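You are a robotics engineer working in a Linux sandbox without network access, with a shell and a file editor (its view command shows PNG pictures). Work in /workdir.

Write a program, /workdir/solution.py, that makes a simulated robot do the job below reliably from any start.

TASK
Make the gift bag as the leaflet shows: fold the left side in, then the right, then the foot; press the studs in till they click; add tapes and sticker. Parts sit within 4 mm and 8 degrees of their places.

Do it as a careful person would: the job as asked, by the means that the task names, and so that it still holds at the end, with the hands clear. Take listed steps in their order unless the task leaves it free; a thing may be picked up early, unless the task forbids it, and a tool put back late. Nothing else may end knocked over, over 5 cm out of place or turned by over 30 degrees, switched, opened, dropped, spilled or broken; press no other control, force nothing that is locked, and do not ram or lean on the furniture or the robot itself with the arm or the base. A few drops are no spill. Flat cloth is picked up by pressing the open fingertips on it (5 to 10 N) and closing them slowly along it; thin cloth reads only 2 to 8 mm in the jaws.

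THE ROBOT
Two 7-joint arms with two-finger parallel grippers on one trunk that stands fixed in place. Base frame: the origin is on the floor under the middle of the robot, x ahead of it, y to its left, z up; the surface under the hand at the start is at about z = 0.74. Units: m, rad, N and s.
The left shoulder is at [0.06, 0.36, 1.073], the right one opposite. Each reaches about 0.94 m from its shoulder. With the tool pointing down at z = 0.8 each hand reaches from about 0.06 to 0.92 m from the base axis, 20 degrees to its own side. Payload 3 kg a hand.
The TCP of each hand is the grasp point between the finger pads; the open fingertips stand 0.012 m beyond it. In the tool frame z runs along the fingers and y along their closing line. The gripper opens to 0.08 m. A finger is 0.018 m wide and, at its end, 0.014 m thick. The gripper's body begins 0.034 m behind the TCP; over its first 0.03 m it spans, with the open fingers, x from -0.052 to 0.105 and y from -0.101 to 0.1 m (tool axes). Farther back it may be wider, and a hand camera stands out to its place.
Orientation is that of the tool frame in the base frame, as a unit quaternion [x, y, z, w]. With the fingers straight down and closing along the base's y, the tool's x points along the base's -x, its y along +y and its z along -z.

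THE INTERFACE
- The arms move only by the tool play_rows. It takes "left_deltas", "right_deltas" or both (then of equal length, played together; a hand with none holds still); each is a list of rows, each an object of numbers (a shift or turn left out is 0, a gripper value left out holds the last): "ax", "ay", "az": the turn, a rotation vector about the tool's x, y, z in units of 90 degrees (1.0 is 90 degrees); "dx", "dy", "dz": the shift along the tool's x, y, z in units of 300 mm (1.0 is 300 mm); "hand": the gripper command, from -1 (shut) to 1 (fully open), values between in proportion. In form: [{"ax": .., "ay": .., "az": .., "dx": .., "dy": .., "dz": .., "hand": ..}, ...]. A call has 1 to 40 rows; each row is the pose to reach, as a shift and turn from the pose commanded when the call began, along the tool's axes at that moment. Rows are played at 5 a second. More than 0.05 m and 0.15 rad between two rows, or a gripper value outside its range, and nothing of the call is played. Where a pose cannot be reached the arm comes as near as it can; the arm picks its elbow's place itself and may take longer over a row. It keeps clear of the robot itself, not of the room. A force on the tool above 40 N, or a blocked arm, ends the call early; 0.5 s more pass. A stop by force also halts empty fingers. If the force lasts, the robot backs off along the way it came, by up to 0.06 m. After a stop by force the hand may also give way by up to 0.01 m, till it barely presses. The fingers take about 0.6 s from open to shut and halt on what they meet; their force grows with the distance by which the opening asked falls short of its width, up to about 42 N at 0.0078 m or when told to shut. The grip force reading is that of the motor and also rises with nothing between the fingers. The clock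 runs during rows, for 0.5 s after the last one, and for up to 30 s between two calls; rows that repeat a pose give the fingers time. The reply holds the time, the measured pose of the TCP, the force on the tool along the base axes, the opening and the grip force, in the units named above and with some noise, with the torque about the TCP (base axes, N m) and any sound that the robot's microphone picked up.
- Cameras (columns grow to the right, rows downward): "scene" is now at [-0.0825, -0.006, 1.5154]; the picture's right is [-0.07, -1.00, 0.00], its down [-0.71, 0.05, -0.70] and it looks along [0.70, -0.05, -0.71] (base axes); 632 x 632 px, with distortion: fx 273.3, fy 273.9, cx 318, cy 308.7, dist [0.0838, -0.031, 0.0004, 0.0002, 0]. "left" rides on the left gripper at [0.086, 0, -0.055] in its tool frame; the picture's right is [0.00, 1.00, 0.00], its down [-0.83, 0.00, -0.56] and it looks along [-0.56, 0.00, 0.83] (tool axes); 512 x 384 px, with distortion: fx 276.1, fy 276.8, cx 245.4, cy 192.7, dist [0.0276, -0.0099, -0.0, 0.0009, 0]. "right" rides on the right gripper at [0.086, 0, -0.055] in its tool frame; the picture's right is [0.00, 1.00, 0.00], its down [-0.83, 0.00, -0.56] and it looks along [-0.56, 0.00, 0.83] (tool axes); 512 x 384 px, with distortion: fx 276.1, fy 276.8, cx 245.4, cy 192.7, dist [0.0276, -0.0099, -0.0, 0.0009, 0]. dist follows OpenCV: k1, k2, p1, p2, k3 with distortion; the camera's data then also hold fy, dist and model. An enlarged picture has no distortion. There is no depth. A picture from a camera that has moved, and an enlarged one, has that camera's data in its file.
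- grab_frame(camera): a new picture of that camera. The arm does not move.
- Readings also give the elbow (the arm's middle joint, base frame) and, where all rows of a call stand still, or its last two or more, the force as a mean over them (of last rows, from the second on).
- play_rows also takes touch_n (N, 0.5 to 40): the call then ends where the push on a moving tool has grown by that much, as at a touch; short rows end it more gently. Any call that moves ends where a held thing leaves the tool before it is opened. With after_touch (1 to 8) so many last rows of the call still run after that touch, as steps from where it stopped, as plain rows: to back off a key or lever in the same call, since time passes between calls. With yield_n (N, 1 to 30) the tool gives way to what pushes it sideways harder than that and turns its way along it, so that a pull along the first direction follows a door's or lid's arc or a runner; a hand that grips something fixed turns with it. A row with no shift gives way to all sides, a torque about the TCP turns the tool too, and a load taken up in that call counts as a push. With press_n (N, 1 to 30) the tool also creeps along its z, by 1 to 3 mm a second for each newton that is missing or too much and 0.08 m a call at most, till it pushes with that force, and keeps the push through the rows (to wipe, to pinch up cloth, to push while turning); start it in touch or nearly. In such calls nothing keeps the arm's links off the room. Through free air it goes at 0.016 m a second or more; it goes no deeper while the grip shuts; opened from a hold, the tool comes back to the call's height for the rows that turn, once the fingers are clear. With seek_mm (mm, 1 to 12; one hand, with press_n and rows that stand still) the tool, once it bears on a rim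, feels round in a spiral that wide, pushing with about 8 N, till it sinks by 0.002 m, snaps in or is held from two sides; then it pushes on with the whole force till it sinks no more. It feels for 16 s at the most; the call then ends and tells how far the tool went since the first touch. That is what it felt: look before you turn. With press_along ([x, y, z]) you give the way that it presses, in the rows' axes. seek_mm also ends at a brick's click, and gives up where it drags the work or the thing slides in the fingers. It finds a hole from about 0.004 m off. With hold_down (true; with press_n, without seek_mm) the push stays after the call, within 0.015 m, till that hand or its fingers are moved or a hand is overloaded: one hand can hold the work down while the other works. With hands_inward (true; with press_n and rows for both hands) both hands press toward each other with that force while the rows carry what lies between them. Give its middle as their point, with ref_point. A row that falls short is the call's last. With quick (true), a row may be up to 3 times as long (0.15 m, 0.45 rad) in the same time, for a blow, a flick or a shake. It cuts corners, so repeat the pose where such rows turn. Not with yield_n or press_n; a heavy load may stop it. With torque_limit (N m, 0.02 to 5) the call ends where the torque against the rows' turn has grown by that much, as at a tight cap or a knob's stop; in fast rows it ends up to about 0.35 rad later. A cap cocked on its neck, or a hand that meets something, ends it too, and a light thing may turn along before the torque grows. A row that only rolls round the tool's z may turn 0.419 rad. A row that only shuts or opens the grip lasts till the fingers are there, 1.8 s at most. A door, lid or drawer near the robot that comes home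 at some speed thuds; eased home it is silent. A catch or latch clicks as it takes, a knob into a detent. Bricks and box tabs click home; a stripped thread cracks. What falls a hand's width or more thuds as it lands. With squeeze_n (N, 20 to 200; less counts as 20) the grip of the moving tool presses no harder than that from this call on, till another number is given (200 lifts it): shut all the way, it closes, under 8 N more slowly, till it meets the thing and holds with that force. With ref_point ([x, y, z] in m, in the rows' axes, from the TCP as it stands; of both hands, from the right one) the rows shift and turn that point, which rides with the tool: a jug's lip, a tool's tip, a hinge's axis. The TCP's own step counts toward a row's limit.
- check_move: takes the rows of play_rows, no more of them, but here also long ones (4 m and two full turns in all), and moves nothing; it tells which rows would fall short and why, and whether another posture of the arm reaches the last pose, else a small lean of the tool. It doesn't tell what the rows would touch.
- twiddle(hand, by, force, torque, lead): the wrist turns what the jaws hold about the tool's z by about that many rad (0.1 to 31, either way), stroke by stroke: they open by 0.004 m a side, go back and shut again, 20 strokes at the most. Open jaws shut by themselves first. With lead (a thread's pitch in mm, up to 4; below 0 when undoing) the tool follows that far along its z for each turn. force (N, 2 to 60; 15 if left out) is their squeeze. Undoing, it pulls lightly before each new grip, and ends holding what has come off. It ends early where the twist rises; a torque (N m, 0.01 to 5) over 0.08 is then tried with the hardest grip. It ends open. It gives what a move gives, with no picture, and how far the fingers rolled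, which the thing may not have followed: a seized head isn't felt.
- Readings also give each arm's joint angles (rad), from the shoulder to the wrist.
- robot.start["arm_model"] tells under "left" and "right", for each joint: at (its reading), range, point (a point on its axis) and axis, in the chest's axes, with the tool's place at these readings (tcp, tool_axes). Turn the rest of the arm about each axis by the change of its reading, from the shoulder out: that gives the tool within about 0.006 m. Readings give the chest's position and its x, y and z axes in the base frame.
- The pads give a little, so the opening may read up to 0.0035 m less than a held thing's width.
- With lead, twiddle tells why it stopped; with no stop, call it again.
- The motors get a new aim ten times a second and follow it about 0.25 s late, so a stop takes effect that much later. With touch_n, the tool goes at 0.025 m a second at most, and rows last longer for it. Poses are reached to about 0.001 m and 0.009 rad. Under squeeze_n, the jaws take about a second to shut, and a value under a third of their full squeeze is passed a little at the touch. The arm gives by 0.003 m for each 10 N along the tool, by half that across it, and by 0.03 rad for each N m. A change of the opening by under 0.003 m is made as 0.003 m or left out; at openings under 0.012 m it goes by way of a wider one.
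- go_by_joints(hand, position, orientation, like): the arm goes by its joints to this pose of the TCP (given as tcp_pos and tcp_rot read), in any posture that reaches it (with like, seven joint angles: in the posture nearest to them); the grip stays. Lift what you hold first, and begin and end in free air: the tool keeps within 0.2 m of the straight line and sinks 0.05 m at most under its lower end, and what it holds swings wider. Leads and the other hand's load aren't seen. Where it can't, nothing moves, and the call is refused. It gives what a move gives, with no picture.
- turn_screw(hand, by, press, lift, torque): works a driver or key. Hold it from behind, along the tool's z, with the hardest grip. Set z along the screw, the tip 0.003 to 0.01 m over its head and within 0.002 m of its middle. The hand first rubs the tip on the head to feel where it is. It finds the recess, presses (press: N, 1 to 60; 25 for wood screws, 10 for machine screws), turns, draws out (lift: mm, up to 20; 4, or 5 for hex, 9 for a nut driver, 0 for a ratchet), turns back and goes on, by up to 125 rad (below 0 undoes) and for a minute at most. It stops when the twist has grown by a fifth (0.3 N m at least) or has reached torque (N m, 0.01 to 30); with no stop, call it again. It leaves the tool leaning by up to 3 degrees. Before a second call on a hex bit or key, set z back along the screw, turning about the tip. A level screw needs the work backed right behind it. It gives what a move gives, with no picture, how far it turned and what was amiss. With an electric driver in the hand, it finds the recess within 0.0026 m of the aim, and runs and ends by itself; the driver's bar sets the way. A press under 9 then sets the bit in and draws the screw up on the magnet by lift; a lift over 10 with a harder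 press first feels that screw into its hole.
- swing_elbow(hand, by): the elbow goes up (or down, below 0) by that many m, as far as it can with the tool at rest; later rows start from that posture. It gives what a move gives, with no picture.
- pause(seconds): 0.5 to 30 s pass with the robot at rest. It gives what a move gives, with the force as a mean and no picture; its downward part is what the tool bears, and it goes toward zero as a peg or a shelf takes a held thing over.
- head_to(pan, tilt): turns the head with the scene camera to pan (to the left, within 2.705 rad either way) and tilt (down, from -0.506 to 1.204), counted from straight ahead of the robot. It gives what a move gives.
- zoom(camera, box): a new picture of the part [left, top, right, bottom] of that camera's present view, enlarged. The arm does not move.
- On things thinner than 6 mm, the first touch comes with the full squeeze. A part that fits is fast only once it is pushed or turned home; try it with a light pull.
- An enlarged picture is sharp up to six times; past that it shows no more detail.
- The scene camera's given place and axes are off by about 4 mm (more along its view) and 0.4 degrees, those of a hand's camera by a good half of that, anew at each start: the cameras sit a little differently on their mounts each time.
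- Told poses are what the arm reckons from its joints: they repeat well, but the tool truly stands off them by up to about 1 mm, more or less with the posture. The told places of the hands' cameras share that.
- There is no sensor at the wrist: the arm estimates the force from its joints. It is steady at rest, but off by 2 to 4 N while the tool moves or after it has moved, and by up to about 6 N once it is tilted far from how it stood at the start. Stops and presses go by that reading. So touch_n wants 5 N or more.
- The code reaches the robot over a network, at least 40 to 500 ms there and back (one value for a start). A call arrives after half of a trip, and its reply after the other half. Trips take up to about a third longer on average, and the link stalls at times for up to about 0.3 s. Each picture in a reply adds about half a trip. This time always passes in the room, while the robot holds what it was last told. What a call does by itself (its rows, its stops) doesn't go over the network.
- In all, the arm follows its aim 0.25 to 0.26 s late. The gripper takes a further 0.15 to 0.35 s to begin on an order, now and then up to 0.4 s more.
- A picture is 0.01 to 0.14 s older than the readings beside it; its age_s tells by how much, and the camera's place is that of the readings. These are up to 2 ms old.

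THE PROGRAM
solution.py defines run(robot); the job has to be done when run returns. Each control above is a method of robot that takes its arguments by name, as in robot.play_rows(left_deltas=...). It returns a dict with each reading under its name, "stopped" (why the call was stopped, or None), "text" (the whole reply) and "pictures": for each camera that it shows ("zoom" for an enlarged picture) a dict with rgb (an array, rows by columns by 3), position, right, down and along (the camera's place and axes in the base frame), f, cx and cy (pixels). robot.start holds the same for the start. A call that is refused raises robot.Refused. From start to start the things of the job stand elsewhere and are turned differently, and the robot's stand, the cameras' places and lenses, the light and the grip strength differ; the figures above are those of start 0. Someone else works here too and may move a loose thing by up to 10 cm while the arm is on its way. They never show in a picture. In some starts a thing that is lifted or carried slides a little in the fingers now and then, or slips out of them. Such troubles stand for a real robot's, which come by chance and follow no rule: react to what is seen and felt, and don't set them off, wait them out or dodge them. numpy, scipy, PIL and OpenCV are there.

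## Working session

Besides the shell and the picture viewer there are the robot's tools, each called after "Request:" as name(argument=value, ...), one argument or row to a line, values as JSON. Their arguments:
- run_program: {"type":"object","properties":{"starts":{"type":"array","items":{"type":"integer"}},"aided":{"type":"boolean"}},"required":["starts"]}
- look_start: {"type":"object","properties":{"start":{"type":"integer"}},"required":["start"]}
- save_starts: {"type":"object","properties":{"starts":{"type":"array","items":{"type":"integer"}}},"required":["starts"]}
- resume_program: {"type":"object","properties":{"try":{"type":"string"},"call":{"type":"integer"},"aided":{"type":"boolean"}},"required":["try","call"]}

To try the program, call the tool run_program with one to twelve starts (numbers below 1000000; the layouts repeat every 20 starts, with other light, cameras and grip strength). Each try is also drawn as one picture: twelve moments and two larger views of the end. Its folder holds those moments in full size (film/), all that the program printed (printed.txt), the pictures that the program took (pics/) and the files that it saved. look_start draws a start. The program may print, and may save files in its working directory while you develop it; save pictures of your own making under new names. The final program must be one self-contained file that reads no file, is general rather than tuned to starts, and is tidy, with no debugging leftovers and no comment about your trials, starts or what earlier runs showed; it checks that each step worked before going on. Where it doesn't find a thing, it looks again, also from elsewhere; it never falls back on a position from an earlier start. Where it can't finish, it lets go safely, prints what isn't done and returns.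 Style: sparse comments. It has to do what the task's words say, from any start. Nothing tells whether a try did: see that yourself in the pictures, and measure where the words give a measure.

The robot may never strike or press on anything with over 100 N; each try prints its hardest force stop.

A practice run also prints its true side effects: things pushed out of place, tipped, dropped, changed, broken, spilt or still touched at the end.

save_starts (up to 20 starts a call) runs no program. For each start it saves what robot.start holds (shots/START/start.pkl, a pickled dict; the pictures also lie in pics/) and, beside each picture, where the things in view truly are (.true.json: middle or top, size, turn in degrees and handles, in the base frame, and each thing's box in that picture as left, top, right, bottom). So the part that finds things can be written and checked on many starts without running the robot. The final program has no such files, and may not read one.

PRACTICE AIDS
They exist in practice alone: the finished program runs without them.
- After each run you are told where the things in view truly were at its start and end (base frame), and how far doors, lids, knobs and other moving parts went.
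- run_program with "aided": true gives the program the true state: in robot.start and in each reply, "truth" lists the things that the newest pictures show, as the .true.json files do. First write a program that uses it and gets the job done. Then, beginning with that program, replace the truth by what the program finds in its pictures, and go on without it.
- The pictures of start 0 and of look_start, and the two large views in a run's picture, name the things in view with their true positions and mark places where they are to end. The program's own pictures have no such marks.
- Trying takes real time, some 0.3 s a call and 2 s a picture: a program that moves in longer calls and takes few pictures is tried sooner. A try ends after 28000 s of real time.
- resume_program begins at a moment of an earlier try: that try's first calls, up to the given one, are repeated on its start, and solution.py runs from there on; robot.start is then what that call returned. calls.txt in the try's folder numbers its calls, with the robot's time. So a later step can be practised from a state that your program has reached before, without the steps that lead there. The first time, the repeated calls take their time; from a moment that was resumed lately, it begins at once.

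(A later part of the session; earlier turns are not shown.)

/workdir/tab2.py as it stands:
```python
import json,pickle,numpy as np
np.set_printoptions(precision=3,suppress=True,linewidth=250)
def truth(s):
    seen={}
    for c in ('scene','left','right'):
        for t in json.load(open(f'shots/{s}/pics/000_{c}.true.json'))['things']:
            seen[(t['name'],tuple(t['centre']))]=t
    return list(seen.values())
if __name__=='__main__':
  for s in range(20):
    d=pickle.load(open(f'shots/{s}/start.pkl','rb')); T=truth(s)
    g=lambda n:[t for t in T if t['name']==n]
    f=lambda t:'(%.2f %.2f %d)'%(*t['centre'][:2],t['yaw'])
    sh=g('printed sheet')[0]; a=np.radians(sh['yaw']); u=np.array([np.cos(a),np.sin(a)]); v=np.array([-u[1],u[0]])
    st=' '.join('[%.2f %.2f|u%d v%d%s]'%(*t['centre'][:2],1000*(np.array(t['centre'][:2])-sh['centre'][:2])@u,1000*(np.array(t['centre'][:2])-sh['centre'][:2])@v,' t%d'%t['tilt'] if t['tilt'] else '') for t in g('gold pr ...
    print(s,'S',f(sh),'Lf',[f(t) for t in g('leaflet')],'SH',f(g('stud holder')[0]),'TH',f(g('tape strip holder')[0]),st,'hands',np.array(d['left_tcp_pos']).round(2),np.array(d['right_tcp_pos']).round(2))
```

View /tmp/a.png

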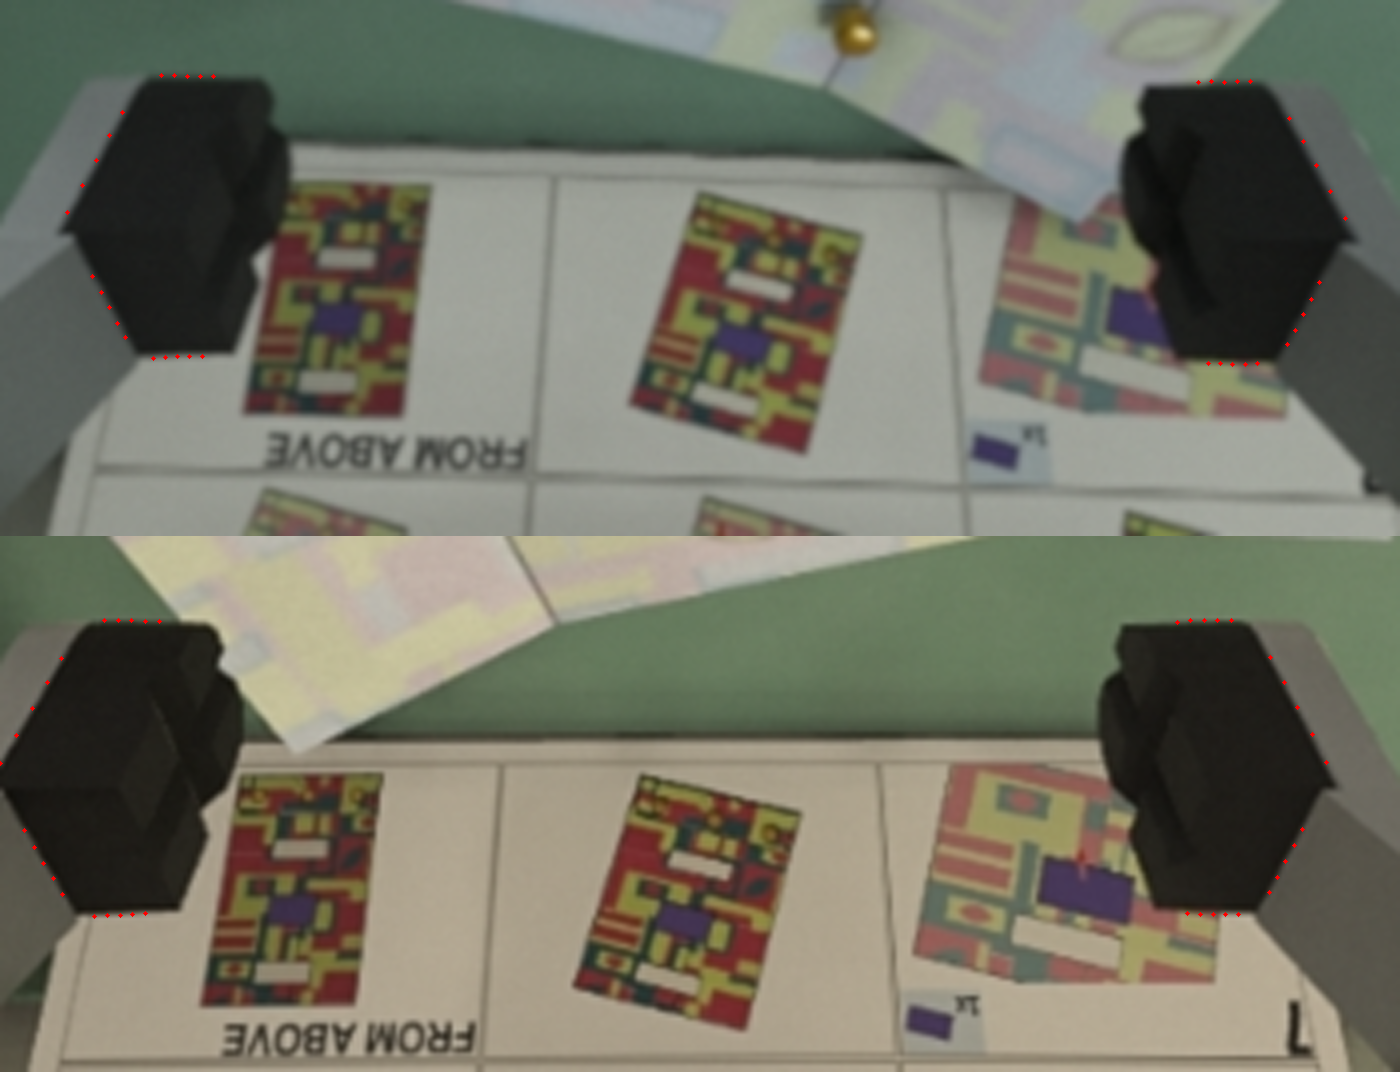

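```bash
cd /workdir && ls && cat src/10_math.py src/20_view.py src/30_sheet.py && cat devlib.py && cat t/t4.py
```

```text
dev
devlib.py
last.sh
mont.py
picio.py
pics
py.sh
runs
shots
solution.py
src
start0
t
tab.py
tab2.py
"""Gift bag: fold the three flaps, press in the studs, add the tapes and the sticker."""
import cv2
import numpy as np
from scipy.optimize import least_squares
from scipy.spatial.transform import Rotation

X, Y, Z = np.eye(3)
rad, deg = np.radians, np.degrees

TABLE_Z = 0.74
# The bag's frame: u to the right, v from the foot to the mouth.
HALF_U, HALF_V = 0.08, 0.11
SIDE, FOOT, FOOT_TAPER = 0.092, 0.04, 0.006
LEFT_FLAP, RIGHT_FLAP, FOOT_FLAP = range(3)
FLAP_NAMES = ("left side", "right side", "foot")
HINGE_RISE = (0.0003, 0.001, 0.002)
OPEN_ANGLES = rad([20.0, 20.0, 32.0])
STUD_PLACES = ((0.0, -0.09), (-0.055, -0.09), (0.055, -0.09))


class Trouble(Exception):
    """A step can't be finished."""


def unit(v):
    return np.asarray(v, float) / np.linalg.norm(v)


def turn(vector):
    return Rotation.from_rotvec(vector).as_matrix()


def heading(angle):
    return np.array([np.cos(angle), np.sin(angle), 0.0])


def azimuth(v):
    return np.arctan2(v[1], v[0])


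def wrap(angle, centre=0.0):
    return centre + (angle - centre + np.pi) % (2 * np.pi) - np.pi


def ramp(x, low, high):
    return np.clip((x - low) / (high - low), 0.0, 1.0)


def disc(size):
    return cv2.getStructuringElement(cv2.MORPH_ELLIPSE, (size, size))


def blobs(mask, least=1):
    """The pixels (column, row) of each connected patch, largest first."""
    count, labels, stats, _ = cv2.connectedComponentsWithStats(mask.astype(np.uint8))
    order = sorted(range(1, count), key=lambda k: -stats[k, 4])
    return [np.argwhere(labels == k)[:, ::-1].astype(float) for k in order if stats[k, 4] >= least]


def inside(polygon, points, margin=0.0):
    """Which points lie in a convex polygon by at least the margin."""
    polygon = np.asarray(polygon)[:, :2]
    edges = np.roll(polygon, -1, axis=0) - polygon
    normals = np.c_[-edges[:, 1], edges[:, 0]] / (np.linalg.norm(edges, axis=1, keepdims=True) + 1e-12)
    if np.sum(normals * (polygon.mean(0) - polygon)) < 0:
        normals = -normals
    return (np.asarray(points)[..., :2] @ normals.T - np.sum(normals * polygon, axis=1)).min(-1) > margin


# ---------------------------------------------------------------- pictures

def chroma(rgb):
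    """Greenness and warmth; neither changes in a shadow."""
    r, g, b = np.moveaxis(np.log(rgb + 5.0), -1, 0)
    return np.stack([g - (r + b) / 2, (r - b) / 2], -1)


class View:
    """A picture with its camera. Colours are told relative to the table's."""

    def __init__(self, picture, camera, mount=None, tint=None):
        self.camera = camera
        self.rgb = np.asarray(picture["rgb"], np.float32)
        self.told_origin = np.asarray(picture["position"], float)
        self.told_axes = np.c_[picture["right"], picture["down"], picture["along"]]
        self.focal = np.array([picture["f"], picture.get("fy", picture["f"])])
        self.centre = np.array([picture["cx"], picture["cy"]])
        self.dist = np.asarray(picture.get("dist", np.zeros(5)), float)
        self.set_mount(np.zeros(6) if mount is None else mount)
        smooth = cv2.GaussianBlur(self.rgb, (0, 0), 0.7)
        colour, value = chroma(smooth), smooth.max(-1)
        self.tint, level = self._table_colour(colour[::3, ::3], value[::3, ::3], tint)
        self.green, self.warm = np.moveaxis(colour - self.tint, -1, 0).astype(np.float32)
        self.light = (value / level).astype(np.float32)
        self.foreign = ramp(np.hypot(self.green, 1.2 * self.warm), 0.06, 0.13)
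        self.paper = self.foreign * ramp(self.light, 0.3, 0.5)

    @staticmethod
    def _table_colour(colour, value, tint):
        colour, value = colour[value > 40], value[value > 40]
        if tint is None:
            greenish = colour[(colour[:, 0] > 0.13) & (colour[:, 0] < 0.32) & (np.abs(colour[:, 1]) < 0.3)]
            tint = np.median(greenish, axis=0) if len(greenish) else np.array([0.2, 0.0])
        for _ in range(3):
            near = np.linalg.norm(colour - tint, axis=1) < 0.05
            if near.mean() < 0.03:
                return tint, 0.6 * np.percentile(value, 80) if len(value) else 100.0
            tint = np.median(colour[near], axis=0)
        return tint, np.median(value[near])

    def set_mount(self, mount):
        self.origin = self.told_origin + self.told_axes @ mount[:3]
        self.axes = self.told_axes @ turn(mount[3:])

    def project(self, points):
        q = (np.asarray(points) - self.origin) @ self.axes
        x, y = np.clip(np.moveaxis(q[..., :2] / np.maximum(q[..., 2:], 1e-3), -1, 0), -1.7, 1.7)
        k1, k2, p1, p2, k3 = self.dist
        r2 = np.minimum(x * x + y * y, 2.9)
        gain = 1 + r2 * (k1 + r2 * (k2 + r2 * k3))
        return self.centre + self.focal * np.stack([x * gain + 2 * p1 * x * y + p2 * (r2 + 2 * x * x),
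                                                    y * gain + 2 * p2 * x * y + p1 * (r2 + 2 * y * y)], -1)

    def rays(self, pixels):
        flat = ((np.reshape(pixels, (-1, 1, 2)) - self.centre) / self.focal).astype(np.float64)
        flat = cv2.undistortPoints(flat, np.eye(3), self.dist)[:, 0]
        return np.c_[flat, np.ones(len(flat))] @ self.axes.T

    def on_plane(self, pixels, z):
        rays = self.rays(pixels)
        return self.origin + rays * ((z - self.origin[2]) / np.minimum(rays[:, 2:], -1e-3))

    def scale(self, point):
        """Pixels to the metre at a point."""
        return self.focal[0] / max((point - self.origin) @ self.axes[:, 2], 1e-3)

    def shows(self, pixels, margin=3):
        rows, columns = self.light.shape
        return np.all((pixels >= margin) & (pixels <= (columns - 1 - margin, rows - 1 - margin)), axis=-1)

    @staticmethod
    def sample(image, pixels, outside=0.0):
        pixels = pixels.astype(np.float32)
        return cv2.remap(image.astype(np.float32), pixels[..., 0], pixels[..., 1], cv2.INTER_LINEAR,
                         borderValue=(outside,) * 3)

    def cover(self, polygons, grow=0):
        mask = np.zeros(self.light.shape, np.uint8)
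        for polygon in polygons:
            hull = cv2.convexHull(np.round(self.project(polygon) * 8).astype(np.int32))
            cv2.fillConvexPoly(mask, hull, 1, shift=3)
        return (cv2.dilate(mask, disc(2 * int(grow) + 1)) if grow >= 1 else mask) > 0

    def edges(self, likeness, pixels, normals, reach):
        """Seeks along each outward normal for where `likeness` ends. Gives the spots and which were found."""
        steps = np.arange(-2 * int(reach) - 8, 2 * int(reach) + 9) / 2
        lines = pixels[:, None] + normals[:, None] * steps[:, None]
        sideways = normals[:, None, ::-1] * (1, -1)
        like = sum(self.sample(likeness, lines + k * sideways) for k in (-1, 0, 1)) / 3
        rgb = sum(self.sample(self.rgb, lines + k * sideways) ** 2.2 for k in (-1, 0, 1)) / 3e3
        n = len(steps) - 16
        contrast = sum(like[:, k:k + n] - like[:, 16 - k:16 - k + n] for k in range(7)) / 7
        best = np.argmax(contrast - 0.15 * np.abs(steps[8:-8]) / reach, axis=1)
        rows = np.arange(len(pixels))
        window = rgb[rows[:, None], best[:, None] + np.arange(17)]
        step = window[:, 13:].mean(1) - window[:, :4].mean(1)
        slope = np.maximum(np.einsum("nkc,nc->nk", np.diff(window[:, 2:15], axis=1), step), 0) ** 2 + 1e-6
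        offset = steps[best + 8] + slope @ (np.arange(12) - 5.5) / slope.sum(1) / 2
        found = pixels + normals * offset[:, None]
        return found, (contrast[rows, best] > 0.55) & (np.abs(offset) < reach) & self.shows(found, 5)


# ---------------------------------------------------------------- the sheet

class Sheet:
    """The panel's middle (top face), its yaw and the three flaps' angles."""

    PANEL = np.array([(-HALF_U, -HALF_V), (HALF_U, -HALF_V), (HALF_U, HALF_V), (-HALF_U, HALF_V)])
    WING = np.array([(0, 0.0023 - HALF_V), (SIDE, 0.0023 - HALF_V), (SIDE, HALF_V), (0, HALF_V)])
    TAPERED = np.array([(0, -HALF_U), (FOOT, FOOT_TAPER - HALF_U), (FOOT, HALF_U - FOOT_TAPER), (0, HALF_U)])
    OUTLINES = (WING * (1, -1), WING, TAPERED, PANEL)

    def __init__(self, state):
        self.state = np.array(state, float)
        self.centre, self.yaw, self.angles = self.state[:3], self.state[3], self.state[4:]
        self.u, self.v = heading(self.yaw), heading(self.yaw + np.pi / 2)

    def at(self, u, v, height=0.0):
        return self.centre + self.u * u + self.v * v + Z * height

    def local(self, points):
        return (points - self.centre) @ np.c_[self.u, self.v, Z]

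    def moved(self, centre, yaw=None):
        return Sheet(np.r_[centre[:2], self.centre[2], self.yaw if yaw is None else yaw, self.angles])

    def bent(self, flap, angle):
        state = self.state.copy()
        state[4 + flap] = angle
        return Sheet(state)

    def hinge(self, flap):
        """The middle of a flap's fold line and the level direction in which the open flap points."""
        out = (-self.u, self.u, -self.v)[flap]
        return self.centre + out * (HALF_V if flap == FOOT_FLAP else HALF_U) + Z * HINGE_RISE[flap], out

    def frames(self):
        """Origin and two axes of the left, right and foot flap and of the panel."""
        frames = []
        for flap, angle in enumerate(self.angles):
            origin, out = self.hinge(flap)
            origin = origin + HINGE_RISE[flap] * (out * np.sin(angle) - Z * np.cos(angle))
            frames.append([origin, out * np.cos(angle) + Z * np.sin(angle), (-out[1], out[0], 0.0)])
        return np.array(frames + [[self.centre, self.u, self.v]])

    def points(self, faces, spots):
        frames = self.frames()[faces]
        return frames[..., 0, :] + frames[..., 1, :] * spots[..., :1] + frames[..., 2, :] * spots[..., 1:]

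    def faces(self):
        return [self.points(k, outline) for k, outline in enumerate(self.OUTLINES)]

    def cloud(self):
        """Points all over the flaps."""
        spots = np.stack(np.meshgrid(np.linspace(0.1, 1, 10), np.linspace(-1, 1, 37)), -1).reshape(-1, 2)
        return np.vstack([self.points(k, spots * self.OUTLINES[k].max(0)) for k in range(3)])

    def outline(self, view, reach):
        """Finds the silhouette in a view: faces, spots on them, normals and pixels, and how many were sought."""
        faces, spots, ahead = [], [], []
        for k, corners in enumerate(self.OUTLINES):
            for a, b in zip(corners, np.roll(corners, -1, axis=0)):
                length = np.linalg.norm(b - a)
                for s in np.arange(0.004, length - 0.003, 0.004):
                    faces.append(k)
                    spots.append(a + (b - a) * s / length)
                    ahead.append((b - a) * 0.001 / length)
        faces, spots = np.array(faces), np.array(spots)
        pixels = view.project(self.points(faces, spots))
        normals = (view.project(self.points(faces, spots + ahead)) - pixels)[:, ::-1] * (1, -1)
        normals /= np.linalg.norm(normals, axis=1, keepdims=True) + 1e-9
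        polygons = [view.project(face) for face in self.faces()]
        middles = np.array([polygon.mean(0) for polygon in polygons])
        normals *= np.where(np.sum(normals * (pixels - middles[faces]), axis=1) < 0, -1, 1)[:, None]
        scale = view.scale(self.centre)
        keep = view.shows(pixels, 6)
        for polygon in polygons:
            for gap in (0.3, 2.0, 2.0 + 0.003 * scale):
                keep &= ~inside(polygon, pixels + normals * gap)
        faces, spots, pixels, normals = faces[keep], spots[keep], pixels[keep], normals[keep]
        if not keep.any():
            return faces, spots, normals, pixels, 0
        found, good = view.edges(view.paper, pixels, normals, max(reach * scale, 2.5))
        return faces[good], spots[good], normals[good], found[good], len(good)


def fit_sheet(views, sheet, slack, reaches=(0.012, 0.005, 0.0025), mounts=None):
    """Fits the sheet's silhouette to the views; `slack` tells how far each of its numbers may be off.

    With `mounts` the cameras' seats are fitted as well. Gives the sheet and the share of its outline that was seen.
    """
    cameras = sorted({view.camera for view in views}) if mounts is not None else []
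    spread = np.concatenate([slack] + [MOUNT_SLACK * (1.7 if name == "scene" else 1.0) for name in cameras])
    prior = np.r_[sheet.state, np.zeros(6 * len(cameras))]
    x = np.concatenate([sheet.state] + [mounts[name] for name in cameras])

    def misses(x, marks):
        for view in views if cameras else ():
            view.set_mount(x[7:].reshape(-1, 6)[cameras.index(view.camera)])
        trial = Sheet(x[:7])
        return np.concatenate([np.sum((view.project(trial.points(faces, spots)) - found) * normals, axis=1)
                               / view.scale(sheet.centre) for view, (faces, spots, normals, found, _) in zip(views, marks)])

    for reach in reaches:
        marks = [Sheet(x[:7]).outline(view, reach) for view in views]
        if sum(len(mark[0]) for mark in marks) < 20:
            return sheet, 0.0
        width = reach / 5

        def cost(scaled):
            miss = misses(prior + scaled * spread, marks)
            return np.r_[miss / np.sqrt(1 + (miss / width) ** 2) / 0.0015, scaled]

        x = prior + least_squares(cost, (x - prior) / spread, method="lm", max_nfev=12 * len(x)).x * spread
    close = np.abs(misses(x, marks)) < max(0.0012, reaches[-1] / 2.5)
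    for k, name in enumerate(cameras):
        mounts[name] = x[7 + 6 * k:13 + 6 * k]
    return Sheet(x[:7]), close.sum() / sum(mark[4] for mark in marks)


MOUNT_SLACK = np.array([0.002, 0.002, 0.0025, 0.004, 0.004, 0.004])
import glob,json,re,sys,time
src=''.join(open(f).read() for f in sorted(glob.glob('/workdir/src/*.py')))
exec(compile(src,'src','exec'))
from picio import load
from mont import mont
np.set_printoptions(precision=4,suppress=True,linewidth=220)
from tab2 import truth
def tsheet(s):
    t=[t for t in truth(s%20) if t['name']=='printed sheet'][0]
    return Sheet([*t['centre'][:2],0.741,rad(t['yaw']),*rad([19.6,19.6,32])])
def V(f,**k):
    cam=f.split('_')[-1][:-4]
    return View(load(f),'scene' if cam=='zoom' else cam,**k)
def draw(view,sheet,reach=0.0025,s=2):
    im=cv2.resize(view.rgb.astype(np.uint8)[:,:,::-1],None,fx=s,fy=s,interpolation=cv2.INTER_CUBIC)
    for f in sheet.faces(): cv2.polylines(im,[np.round(((view.project(f)+.5)*s-.5)*8).astype(np.int32)],True,(255,0,255),1,cv2.LINE_AA,3)
    for p in sheet.outline(view,reach)[3]: cv2.circle(im,tuple(np.round(((p+.5)*s-.5)*8).astype(int).tolist()),12,(0,0,255),-1,cv2.LINE_AA,3)
    return im
from devlib import *
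A=np.c_[[0,1,0],[-0.8265,0,-0.5629],[-0.5629,0,0.8265]]; C=np.array([0.086,0,-0.055])
# pad corners (x, y beyond the inner face, z)
P0=np.array([[8.0,1.5,7.5],[8.0,11,7.5],[8.5,10.5,-8],[8.0,9.5,-8.5],[-9,9,-8.3],[-9,1,-8.3]])*1e-3
E=((0,1),(1,2),(3,4),(4,5))
def pts(P):
    out=[];ah=[]
    for s in (-1,1):
        for a,b in E:
            for t in np.linspace(.22,.78,5):
                out.append((P[a]+(P[b]-P[a])*t+[0,.04,0])*[1,s,1]); ah.append((P[b]-P[a])*[1,s,1]*0.01)
    return np.array(out),np.array(ah)
def world(v,p): return v.told_origin+(p-C)@A@v.told_axes.T
def marks(v,P,reach):
    p,ah=pts(P); px=v.project(world(v,p)); n=(v.project(world(v,p+ah))-px)[:,::-1]*(1,-1); n/=np.linalg.norm(n,axis=1,keepdims=True)
    mid=np.repeat(px.reshape(2,-1,2).mean(1),len(px)//2,0); n*=np.sign(np.sum(n*(px-mid),1))[:,None]
    lev=np.median(v.sample(v.light,(mid+0.3*(px-mid))[None]))
    f,g=v.edges(1-ramp(v.light/lev,1.3,1.7),px,n,reach); return f,n,g
sets=[]
for s in range(21,30):
    fs=sorted(glob.glob(f'runs/019_start{s}/pics/0[123]*.png'))[:6]; T=tsheet(s)
    for cam,ff in (('left',fs[:3]),('right',fs[3:])):
        vs=[V(f) for f in ff]; m={cam:np.zeros(6)}
        S,q=fit_sheet(vs,T,np.array([.05,.05,.0003,.3,.1,.1,.1]),mounts=m)
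        sets.append([vs,S,m[cam],[S.outline(v,0.003) for v in vs],T,None])
P=P0.copy(); x=np.zeros(18+19*len(sets))
def res(x,parts=False):
    P=P0+x[:18].reshape(6,3)*1e-3; p,_=pts(P); out=[x[:18]/1.5]; fe=[]
    for k,(vs,S,m,mk,T,fm) in enumerate(sets):
        y=x[18+19*k:37+19*k]; st=S.state.copy(); st[:3]+=y[:3]*1e-3; st[3]+=y[3]*1e-2; st[4:]=T.angles
        mm=m+y[4:10]*1e-3
        for j,(v,(f,sp,n,found,_),(ff,fn,g)) in enumerate(zip(vs,mk,fm)):
            v.set_mount(mm); Q=Sheet(st).points(f,sp)+y[10+3*j:13+3*j]*1e-3
            e=np.sum((v.project(Q)-found)*n,1)/v.scale(S.centre)*1e3; out.append(e/np.sqrt(1+(e/0.6)**2)/0.8)
            e=np.sum((v.project(world(v,p))-ff)*fn,1)*g; fe.append(e[g]); out.append(e/np.sqrt(1+(e/0.7)**2)/0.7)
        out+=[mm/MOUNT_SLACK,y[10:]/0.5,[(st[2]-0.741)/0.0006],(st[:2]-T.centre[:2])/0.0008]
    return np.concatenate(fe) if parts else np.concatenate(out)
from scipy.sparse import lil_matrix
for reach in (7,3):
    for k,st in enumerate(sets):
        for v in st[0]: v.set_mount(st[2]+x[22+19*k:28+19*k]*1e-3)
        st[5]=[marks(v,P,reach) for v in st[0]]
    r0=res(x); sp=lil_matrix((len(r0),len(x)),dtype=int); sp[:,:18]=1
    for k in range(len(sets)):
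        x2=x.copy(); x2[18+19*k:37+19*k]+=0.01; i=np.nonzero(res(x2)!=r0)[0]; sp[i.min():i.max()+1,18+19*k:37+19*k]=1
    x=least_squares(res,x,jac_sparsity=sp,max_nfev=25).x; P=P0+x[:18].reshape(6,3)*1e-3; e=res(x,True); print(len(e),np.median(abs(e)),e.std())
print((P*1e3).round(2).tolist())
for k,(vs,S,m,mk,T,fm) in enumerate(sets):
    y=x[18+19*k:37+19*k]; print(((S.centre-T.centre)*1e3+y[:3]).round(1),(m*1e3+y[4:10]).round(1),y[10:].round(1))
ims=[]
for k in (2,12):
    v=sets[k][0][0]; s=4; im=cv2.resize(v.rgb.astype(np.uint8)[250:384,70:420,::-1],None,fx=s,fy=s,interpolation=cv2.INTER_CUBIC)
    f,n,g=sets[k][5][0]
    for q in f[g]: cv2.circle(im,tuple(((q-(70,250)+.5)*s).astype(int).tolist()),2,(0,0,255),-1)
    ims.append(im)
mont(ims,'/tmp/a.png',1)
```

```bash
cd /workdir && cat dev/base.py && cat dev/e6.py && cat dev/e9.py && cat dev/e10.py
```

```text
import numpy as np, cv2
from scipy.spatial.transform import Rotation as Rot
np.set_printoptions(precision=4,suppress=True,linewidth=200)
Z=np.array([0,0,1.])
def unit(v):
    v=np.asarray(v,float); return v/np.linalg.norm(v)
def rotv(v): return Rot.from_rotvec(v).as_matrix()
def down(yaw=0.):
    return rotv(Z*yaw)@np.diag([-1.,1,-1])
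class Arm:
    def __init__(s,robot,side):
        s.robot=robot; s.side=side; s.r=robot.start; s.sync()
    def sync(s):
        s.p=s.pos.copy(); s.R=s.rot.copy()
    @property
    def pos(s): return np.array(s.r[s.side+'_tcp_pos'])
    @property
    def rot(s): return Rot.from_quat(s.r[s.side+'_tcp_rot']).as_matrix()
    @property
    def force(s): return np.array(s.r[s.side+'_contact_force'])
    @property
    def width(s): return s.r[s.side+'_width']
    def rows(s,poses,w=None):
        out=[]
        for p,R in poses:
            d=s.R.T@(p-s.p)/0.3; a=Rot.from_matrix(s.R.T@R).as_rotvec()/(np.pi/2)
            row=dict(zip(('dx','dy','dz','ax','ay','az'),map(float,(*d,*a))))
            if w is not None: row['hand']=float(np.clip(w/0.04-1,-1,1))
            out.append(row)
        return out
    def dense(s,way,step=0.04,ang=0.13):
        out=[];p0,R0=s.p,s.R
        for p,R in way:
            p=np.asarray(p,float); R=R0 if R is None else R
            a=Rot.from_matrix(R0.T@R).as_rotvec()
            n=max(1,int(np.ceil(max(np.linalg.norm(p-p0)/step,np.linalg.norm(a)/ang))))
            out+=[(p0+(p-p0)*k/n,R0@rotv(a*k/n)) for k in range(1,n+1)]
            p0,R0=p,R
        return out
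    def path(s,way,w=None,step=0.04,ang=0.13,**kw):
        poses=s.dense(way,step,ang)
        for i in range(0,len(poses),40):
            part=poses[i:i+40]
            s.r=s.robot.play_rows(**{s.side+'_deltas':s.rows(part,w)},**kw)
            if s.r['stopped'] or 'press_n' in kw:
                if s.r['stopped']: print('STOP',s.side,s.r['stopped'])
                s.sync(); break
            s.p,s.R=part[-1]
        return s.r
    def go(s,p,R=None,**kw): return s.path([(p,R)],**kw)
    def grip(s,w,**kw): return s.path([(s.p,s.R)],w=w,**kw)
    def st(s,tag=''):
        print(tag,s.side,'t',s.r['clock'],'pos',s.pos,'err',(s.pos-s.p)*1000,'F',s.force,'w',s.width,'gf',s.r[s.side+'_finger_force'])
CAMP=np.array([0.086,0,-0.055]); CAMA=unit([-0.562,0,0.827])
def look_pose(target,R,dist):
    return np.asarray(target)-R@(CAMP+CAMA*dist)
def project(pic,P):
    P=np.atleast_2d(P)-pic['position']
    x,y,z=P@pic['right'],P@pic['down'],P@pic['along']
    x,y=x/z,y/z
    if 'dist' in pic:
        k1,k2,p1,p2,k3=pic['dist']; r2=x*x+y*y; g=1+k1*r2+k2*r2**2+k3*r2**3
        x,y=x*g+2*p1*x*y+p2*(r2+2*x*x),y*g+p1*(r2+2*y*y)+2*p2*x*y
    return np.c_[pic['cx']+pic['f']*x,pic['cy']+pic.get('fy',pic['f'])*y]
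def zoom_at(robot,cam,P,half):
    pic=robot.grab_frame(camera=cam)['pictures'][cam]
    u,v=project(pic,P)[0]
    return robot.zoom(camera=cam,box=[int(u-half),int(v-half*0.75),int(u+half),int(v+half*0.75)])
def things(r,name): return [t for t in r.get('truth',[]) if t['name']==name]
def frame(z,x):
    z=unit(z); x=unit(x-z*(x@z)); return np.c_[x,np.cross(z,x),z]
class Sheet:
    def __init__(s,r):
        t=things(r,'printed sheet')[0]
        s.c=np.array(t['centre']); s.c[2]=0.741; a=np.radians(t['yaw'])
        s.u=np.array([np.cos(a),np.sin(a),0]); s.v=np.cross(Z,s.u)
    def P(s,u,v,h=0): return s.c+s.u*u+s.v*v+Z*h
def state(r,tag=''):
    o=[]
    for t in r.get('truth',[]):
        if t['name']=='printed sheet': o.append('sheet %s %s t%s'%(t['centre'],t['yaw'],t['tilt']))
        if 'flap' in t['name']: o.append('%s %s'%(t['name'].split()[2],t['now']))
    print(tag,r.get('clock'),sorted(o),r.get('sound',''))
def snap(robot,P,half=0.2):
    pic=robot.start['pictures']['scene']
    u,v=project(pic,P)[0]; h=half*pic['f']/((P-pic['position'])@pic['along'])
    return robot.zoom(camera='scene',box=[int(u-h),int(v-h),int(u+h),int(v+h)])
def tstate(r,tag='',names=('tape strip','sticker')):
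    print(tag,r['clock'],[(t['centre'],t['yaw'],t['tilt'],t['size'],t['foot_top_z']) for t in r.get('truth',[]) if any(t['name'].endswith(n) for n in names)][:1],r.get('sound',''))
def lean(o,th):
    th=np.radians(th)
    return frame(-Z*np.cos(th)-o*np.sin(th),-o*np.cos(th)+Z*np.sin(th))
TH=35
def edge(P,o): 
    Rm=lean(o,TH); return P-Rm@np.array([-0.009,0,0.012]),Rm
def hold(A,P,o,w=0.05):
    p,Rm=edge(P,o)
    A.go(p+Z*0.1+o*0.06,Rm,w=w); A.go(p+Z*0.015)
    A.go(p-Z*0.005,step=0.004); A.st('hold')
def away(A,o):
    A.go(A.p+Z*0.02,step=0.01); A.go(A.p+Z*0.08+o*0.1)
def fold(robot,A,H,o,steps,w=0.05,deep=0.008,ins=0.006):
    Rm=lean(o,TH)
    def pose(a,rho):
        c=H+rho*(o*np.cos(np.radians(a))+Z*np.sin(np.radians(a)))
        return c-Rm@np.array([0.009 if a<150 else -0.009,0,0.012]),Rm
    p,Rm=pose(*steps[0])
    A.path([(p+Z*0.1+o*0.03,Rm),(p,Rm)],w=w)
    A.path([pose(*st) for st in steps[1:]]+[edge(H-o*ins+Z*0.004,o)],step=0.008)
    A.go(edge(H-o*ins-Z*deep,o)[0],step=0.002); A.st('crease'); state(robot.pause(seconds=1))
def foldall(robot,L,R):
    S=Sheet(robot.start)
    steps=[(8,.105),(10,.082),(25,.078),(45,.075),(70,.065),(90,.055),(110,.045),(130,.035),(145,.03),(152,.012)]
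    hold(R,S.P(0.06,0.02),S.u)
    fold(robot,L,S.P(-0.08,-0.03,0.001),-S.u,steps)
    away(L,-S.u); away(R,S.u); S=Sheet(R.r)
    hold(L,S.P(-0.055,-0.03,0.001),-S.u)
    fold(robot,R,S.P(0.08,0.02,0.002),S.u,steps)
    away(R,S.u); away(L,-S.u); state(L.r,'free')
    S=Sheet(L.r)
    hold(R,S.P(0.01,0.02,0.002),S.u)
    L.path([(S.P(-0.15,-0.15,0.2),down(-0.5)),(S.P(-0.15,-0.15,0.2),down(-2.0))])
    steps=[(13,.055),(20,.036),(40,.034),(70,.032),(90,.03),(110,.028),(130,.025),(145,.024),(152,.01)]
    fold(robot,L,S.P(-0.02,-0.11,0.003),-S.v,steps,w=0.03,ins=0.003)
    away(L,-S.v); away(R,S.u); state(R.r,'free')
    L.path([(S.P(-0.2,-0.1,0.2),down(-2.0)),(S.P(-0.2,-0.1,0.2),down(0))])
    R.go([0.45,-0.3,1.0],down(),w=0.08)
def run(robot):
    L,R=Arm(robot,'left'),Arm(robot,'right')
    studs=np.array([[0.484,0.315,0.747],[0.643,0.352,0.747],[0.661,0.234,0.747]])
    for s,u in zip(studs,(0,-0.055,0.055)):
        L.go(s+Z*0.08,down(),w=0.03); L.go(s+Z*0.0105,step=0.015); L.grip(0,squeeze_n=200)
        L.go(s+Z*0.08); S=Sheet(L.r); H=S.P(u,-0.09)
        L.path([(H+Z*0.08,None),(H+Z*0.04,None)]); zoom_at(robot,'left',H+Z*0.012,100)
        o=[]
        for h in (0.026,0.022,0.019,0.017,0.015,0.013,0.011,0.009):
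            L.go(H+Z*h,step=0.002); o.append('%.1f/%.1f/%.0fN'%(h*1000,L.pos[2]*1000,L.force[2]))
            if 'click' in L.r['text']: o.append([l for l in L.r['text'].split('\n') if 'click' in l]);o.append([k for k,v in L.r.items() if 'click' in str(v)]); break
        print(*o)
        zoom_at(robot,'left',H+Z*0.012,100)
        L.go(L.pos); L.grip(0.03); L.go(L.p+Z*0.06); state(L.r); zoom_at(robot,'left',H+Z*0.005,100)
    L.go(S.P(0,-0.04,0.13),down(),w=0.08); r=robot.grab_frame(camera='left')
    print([(t['centre'],t['tilt']) for t in things(r,'gold press stud')])
def tilt(d,th): return frame(-Z*np.cos(np.radians(th))+d*np.sin(np.radians(th)),-np.cross(Z,d))
def tape(robot,R,c,v,name,Lt,seg):
    a=np.radians(-120); d=np.array([np.cos(a),np.sin(a),0]); c=np.array(c)
    Rm=tilt(d,38); hinge=c-d*(Lt/2-seg); p=hinge-Rm[:,2]*0.0135
    R.go(p-Rm[:,2]*0.06+Z*0.08,Rm,w=0.05); R.go(p-Rm[:,2]*0.04); R.go(p,step=0.01); R.grip(0)
    zoom_at(robot,'right',R.pos+R.rot[:,2]*0.02,110)
    R.path([(p+Z*0.008,None),(p+Z*0.02+d*0.005,None),(p+Z*0.06+d*0.01,None)],step=0.005)
    S=Sheet(R.r)
    def see(tag,pic=True):
        r=zoom_at(robot,'right',R.pos+R.rot[:,2]*0.02,130) if pic else R.r
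        S2=Sheet(r); t=min(things(r,name),key=lambda t:np.linalg.norm(t['centre']-S2.P(0,v)))
        q=np.array(t['centre'])-S2.c; print(tag,round(q@S2.u,4),round(q@S2.v,4),t['yaw'],t['tilt'],t['foot_top_z'],S2.c[:2],R.force[2])
    rad=Lt-seg-0.0004
    def at(phi,th):
        Rm=tilt(S.u,th); phi=np.radians(phi)
        return S.P(Lt/2-rad*np.cos(phi),v,0.0028+rad*np.sin(phi))-Rm[:,2]*0.0135,Rm
    p,Rm=at(68,28)
    R.path([(p+Z*0.08,Rm),(p+Z*0.01,Rm)])
    R.path([at(68,28),at(55,28),at(42,28),at(30,28),at(18,26)],step=0.004); see('18')
    R.path([at(10,15),at(3,0)],step=0.003,ang=0.06); see('3')
    R.go(at(0,-2)[0]-Z*0.004,at(0,-2)[1],step=0.002); see('press')
    p=R.p.copy()
    R.grip(0.016); see('open',False)
    R.grip(0.06); see('open')
    R.go(R.p+Z*0.06,step=0.01); see('up'); state(R.r)
def run(robot):
    L,R=Arm(robot,'left'),Arm(robot,'right')
    tape(robot,R,[0.464,-0.299,0.785],-0.035,'white tape strip',0.06,0.02)
    tape(robot,R,[0.573,-0.36,0.7855],0.022,'purple sticker',0.052,0.052/3)
```

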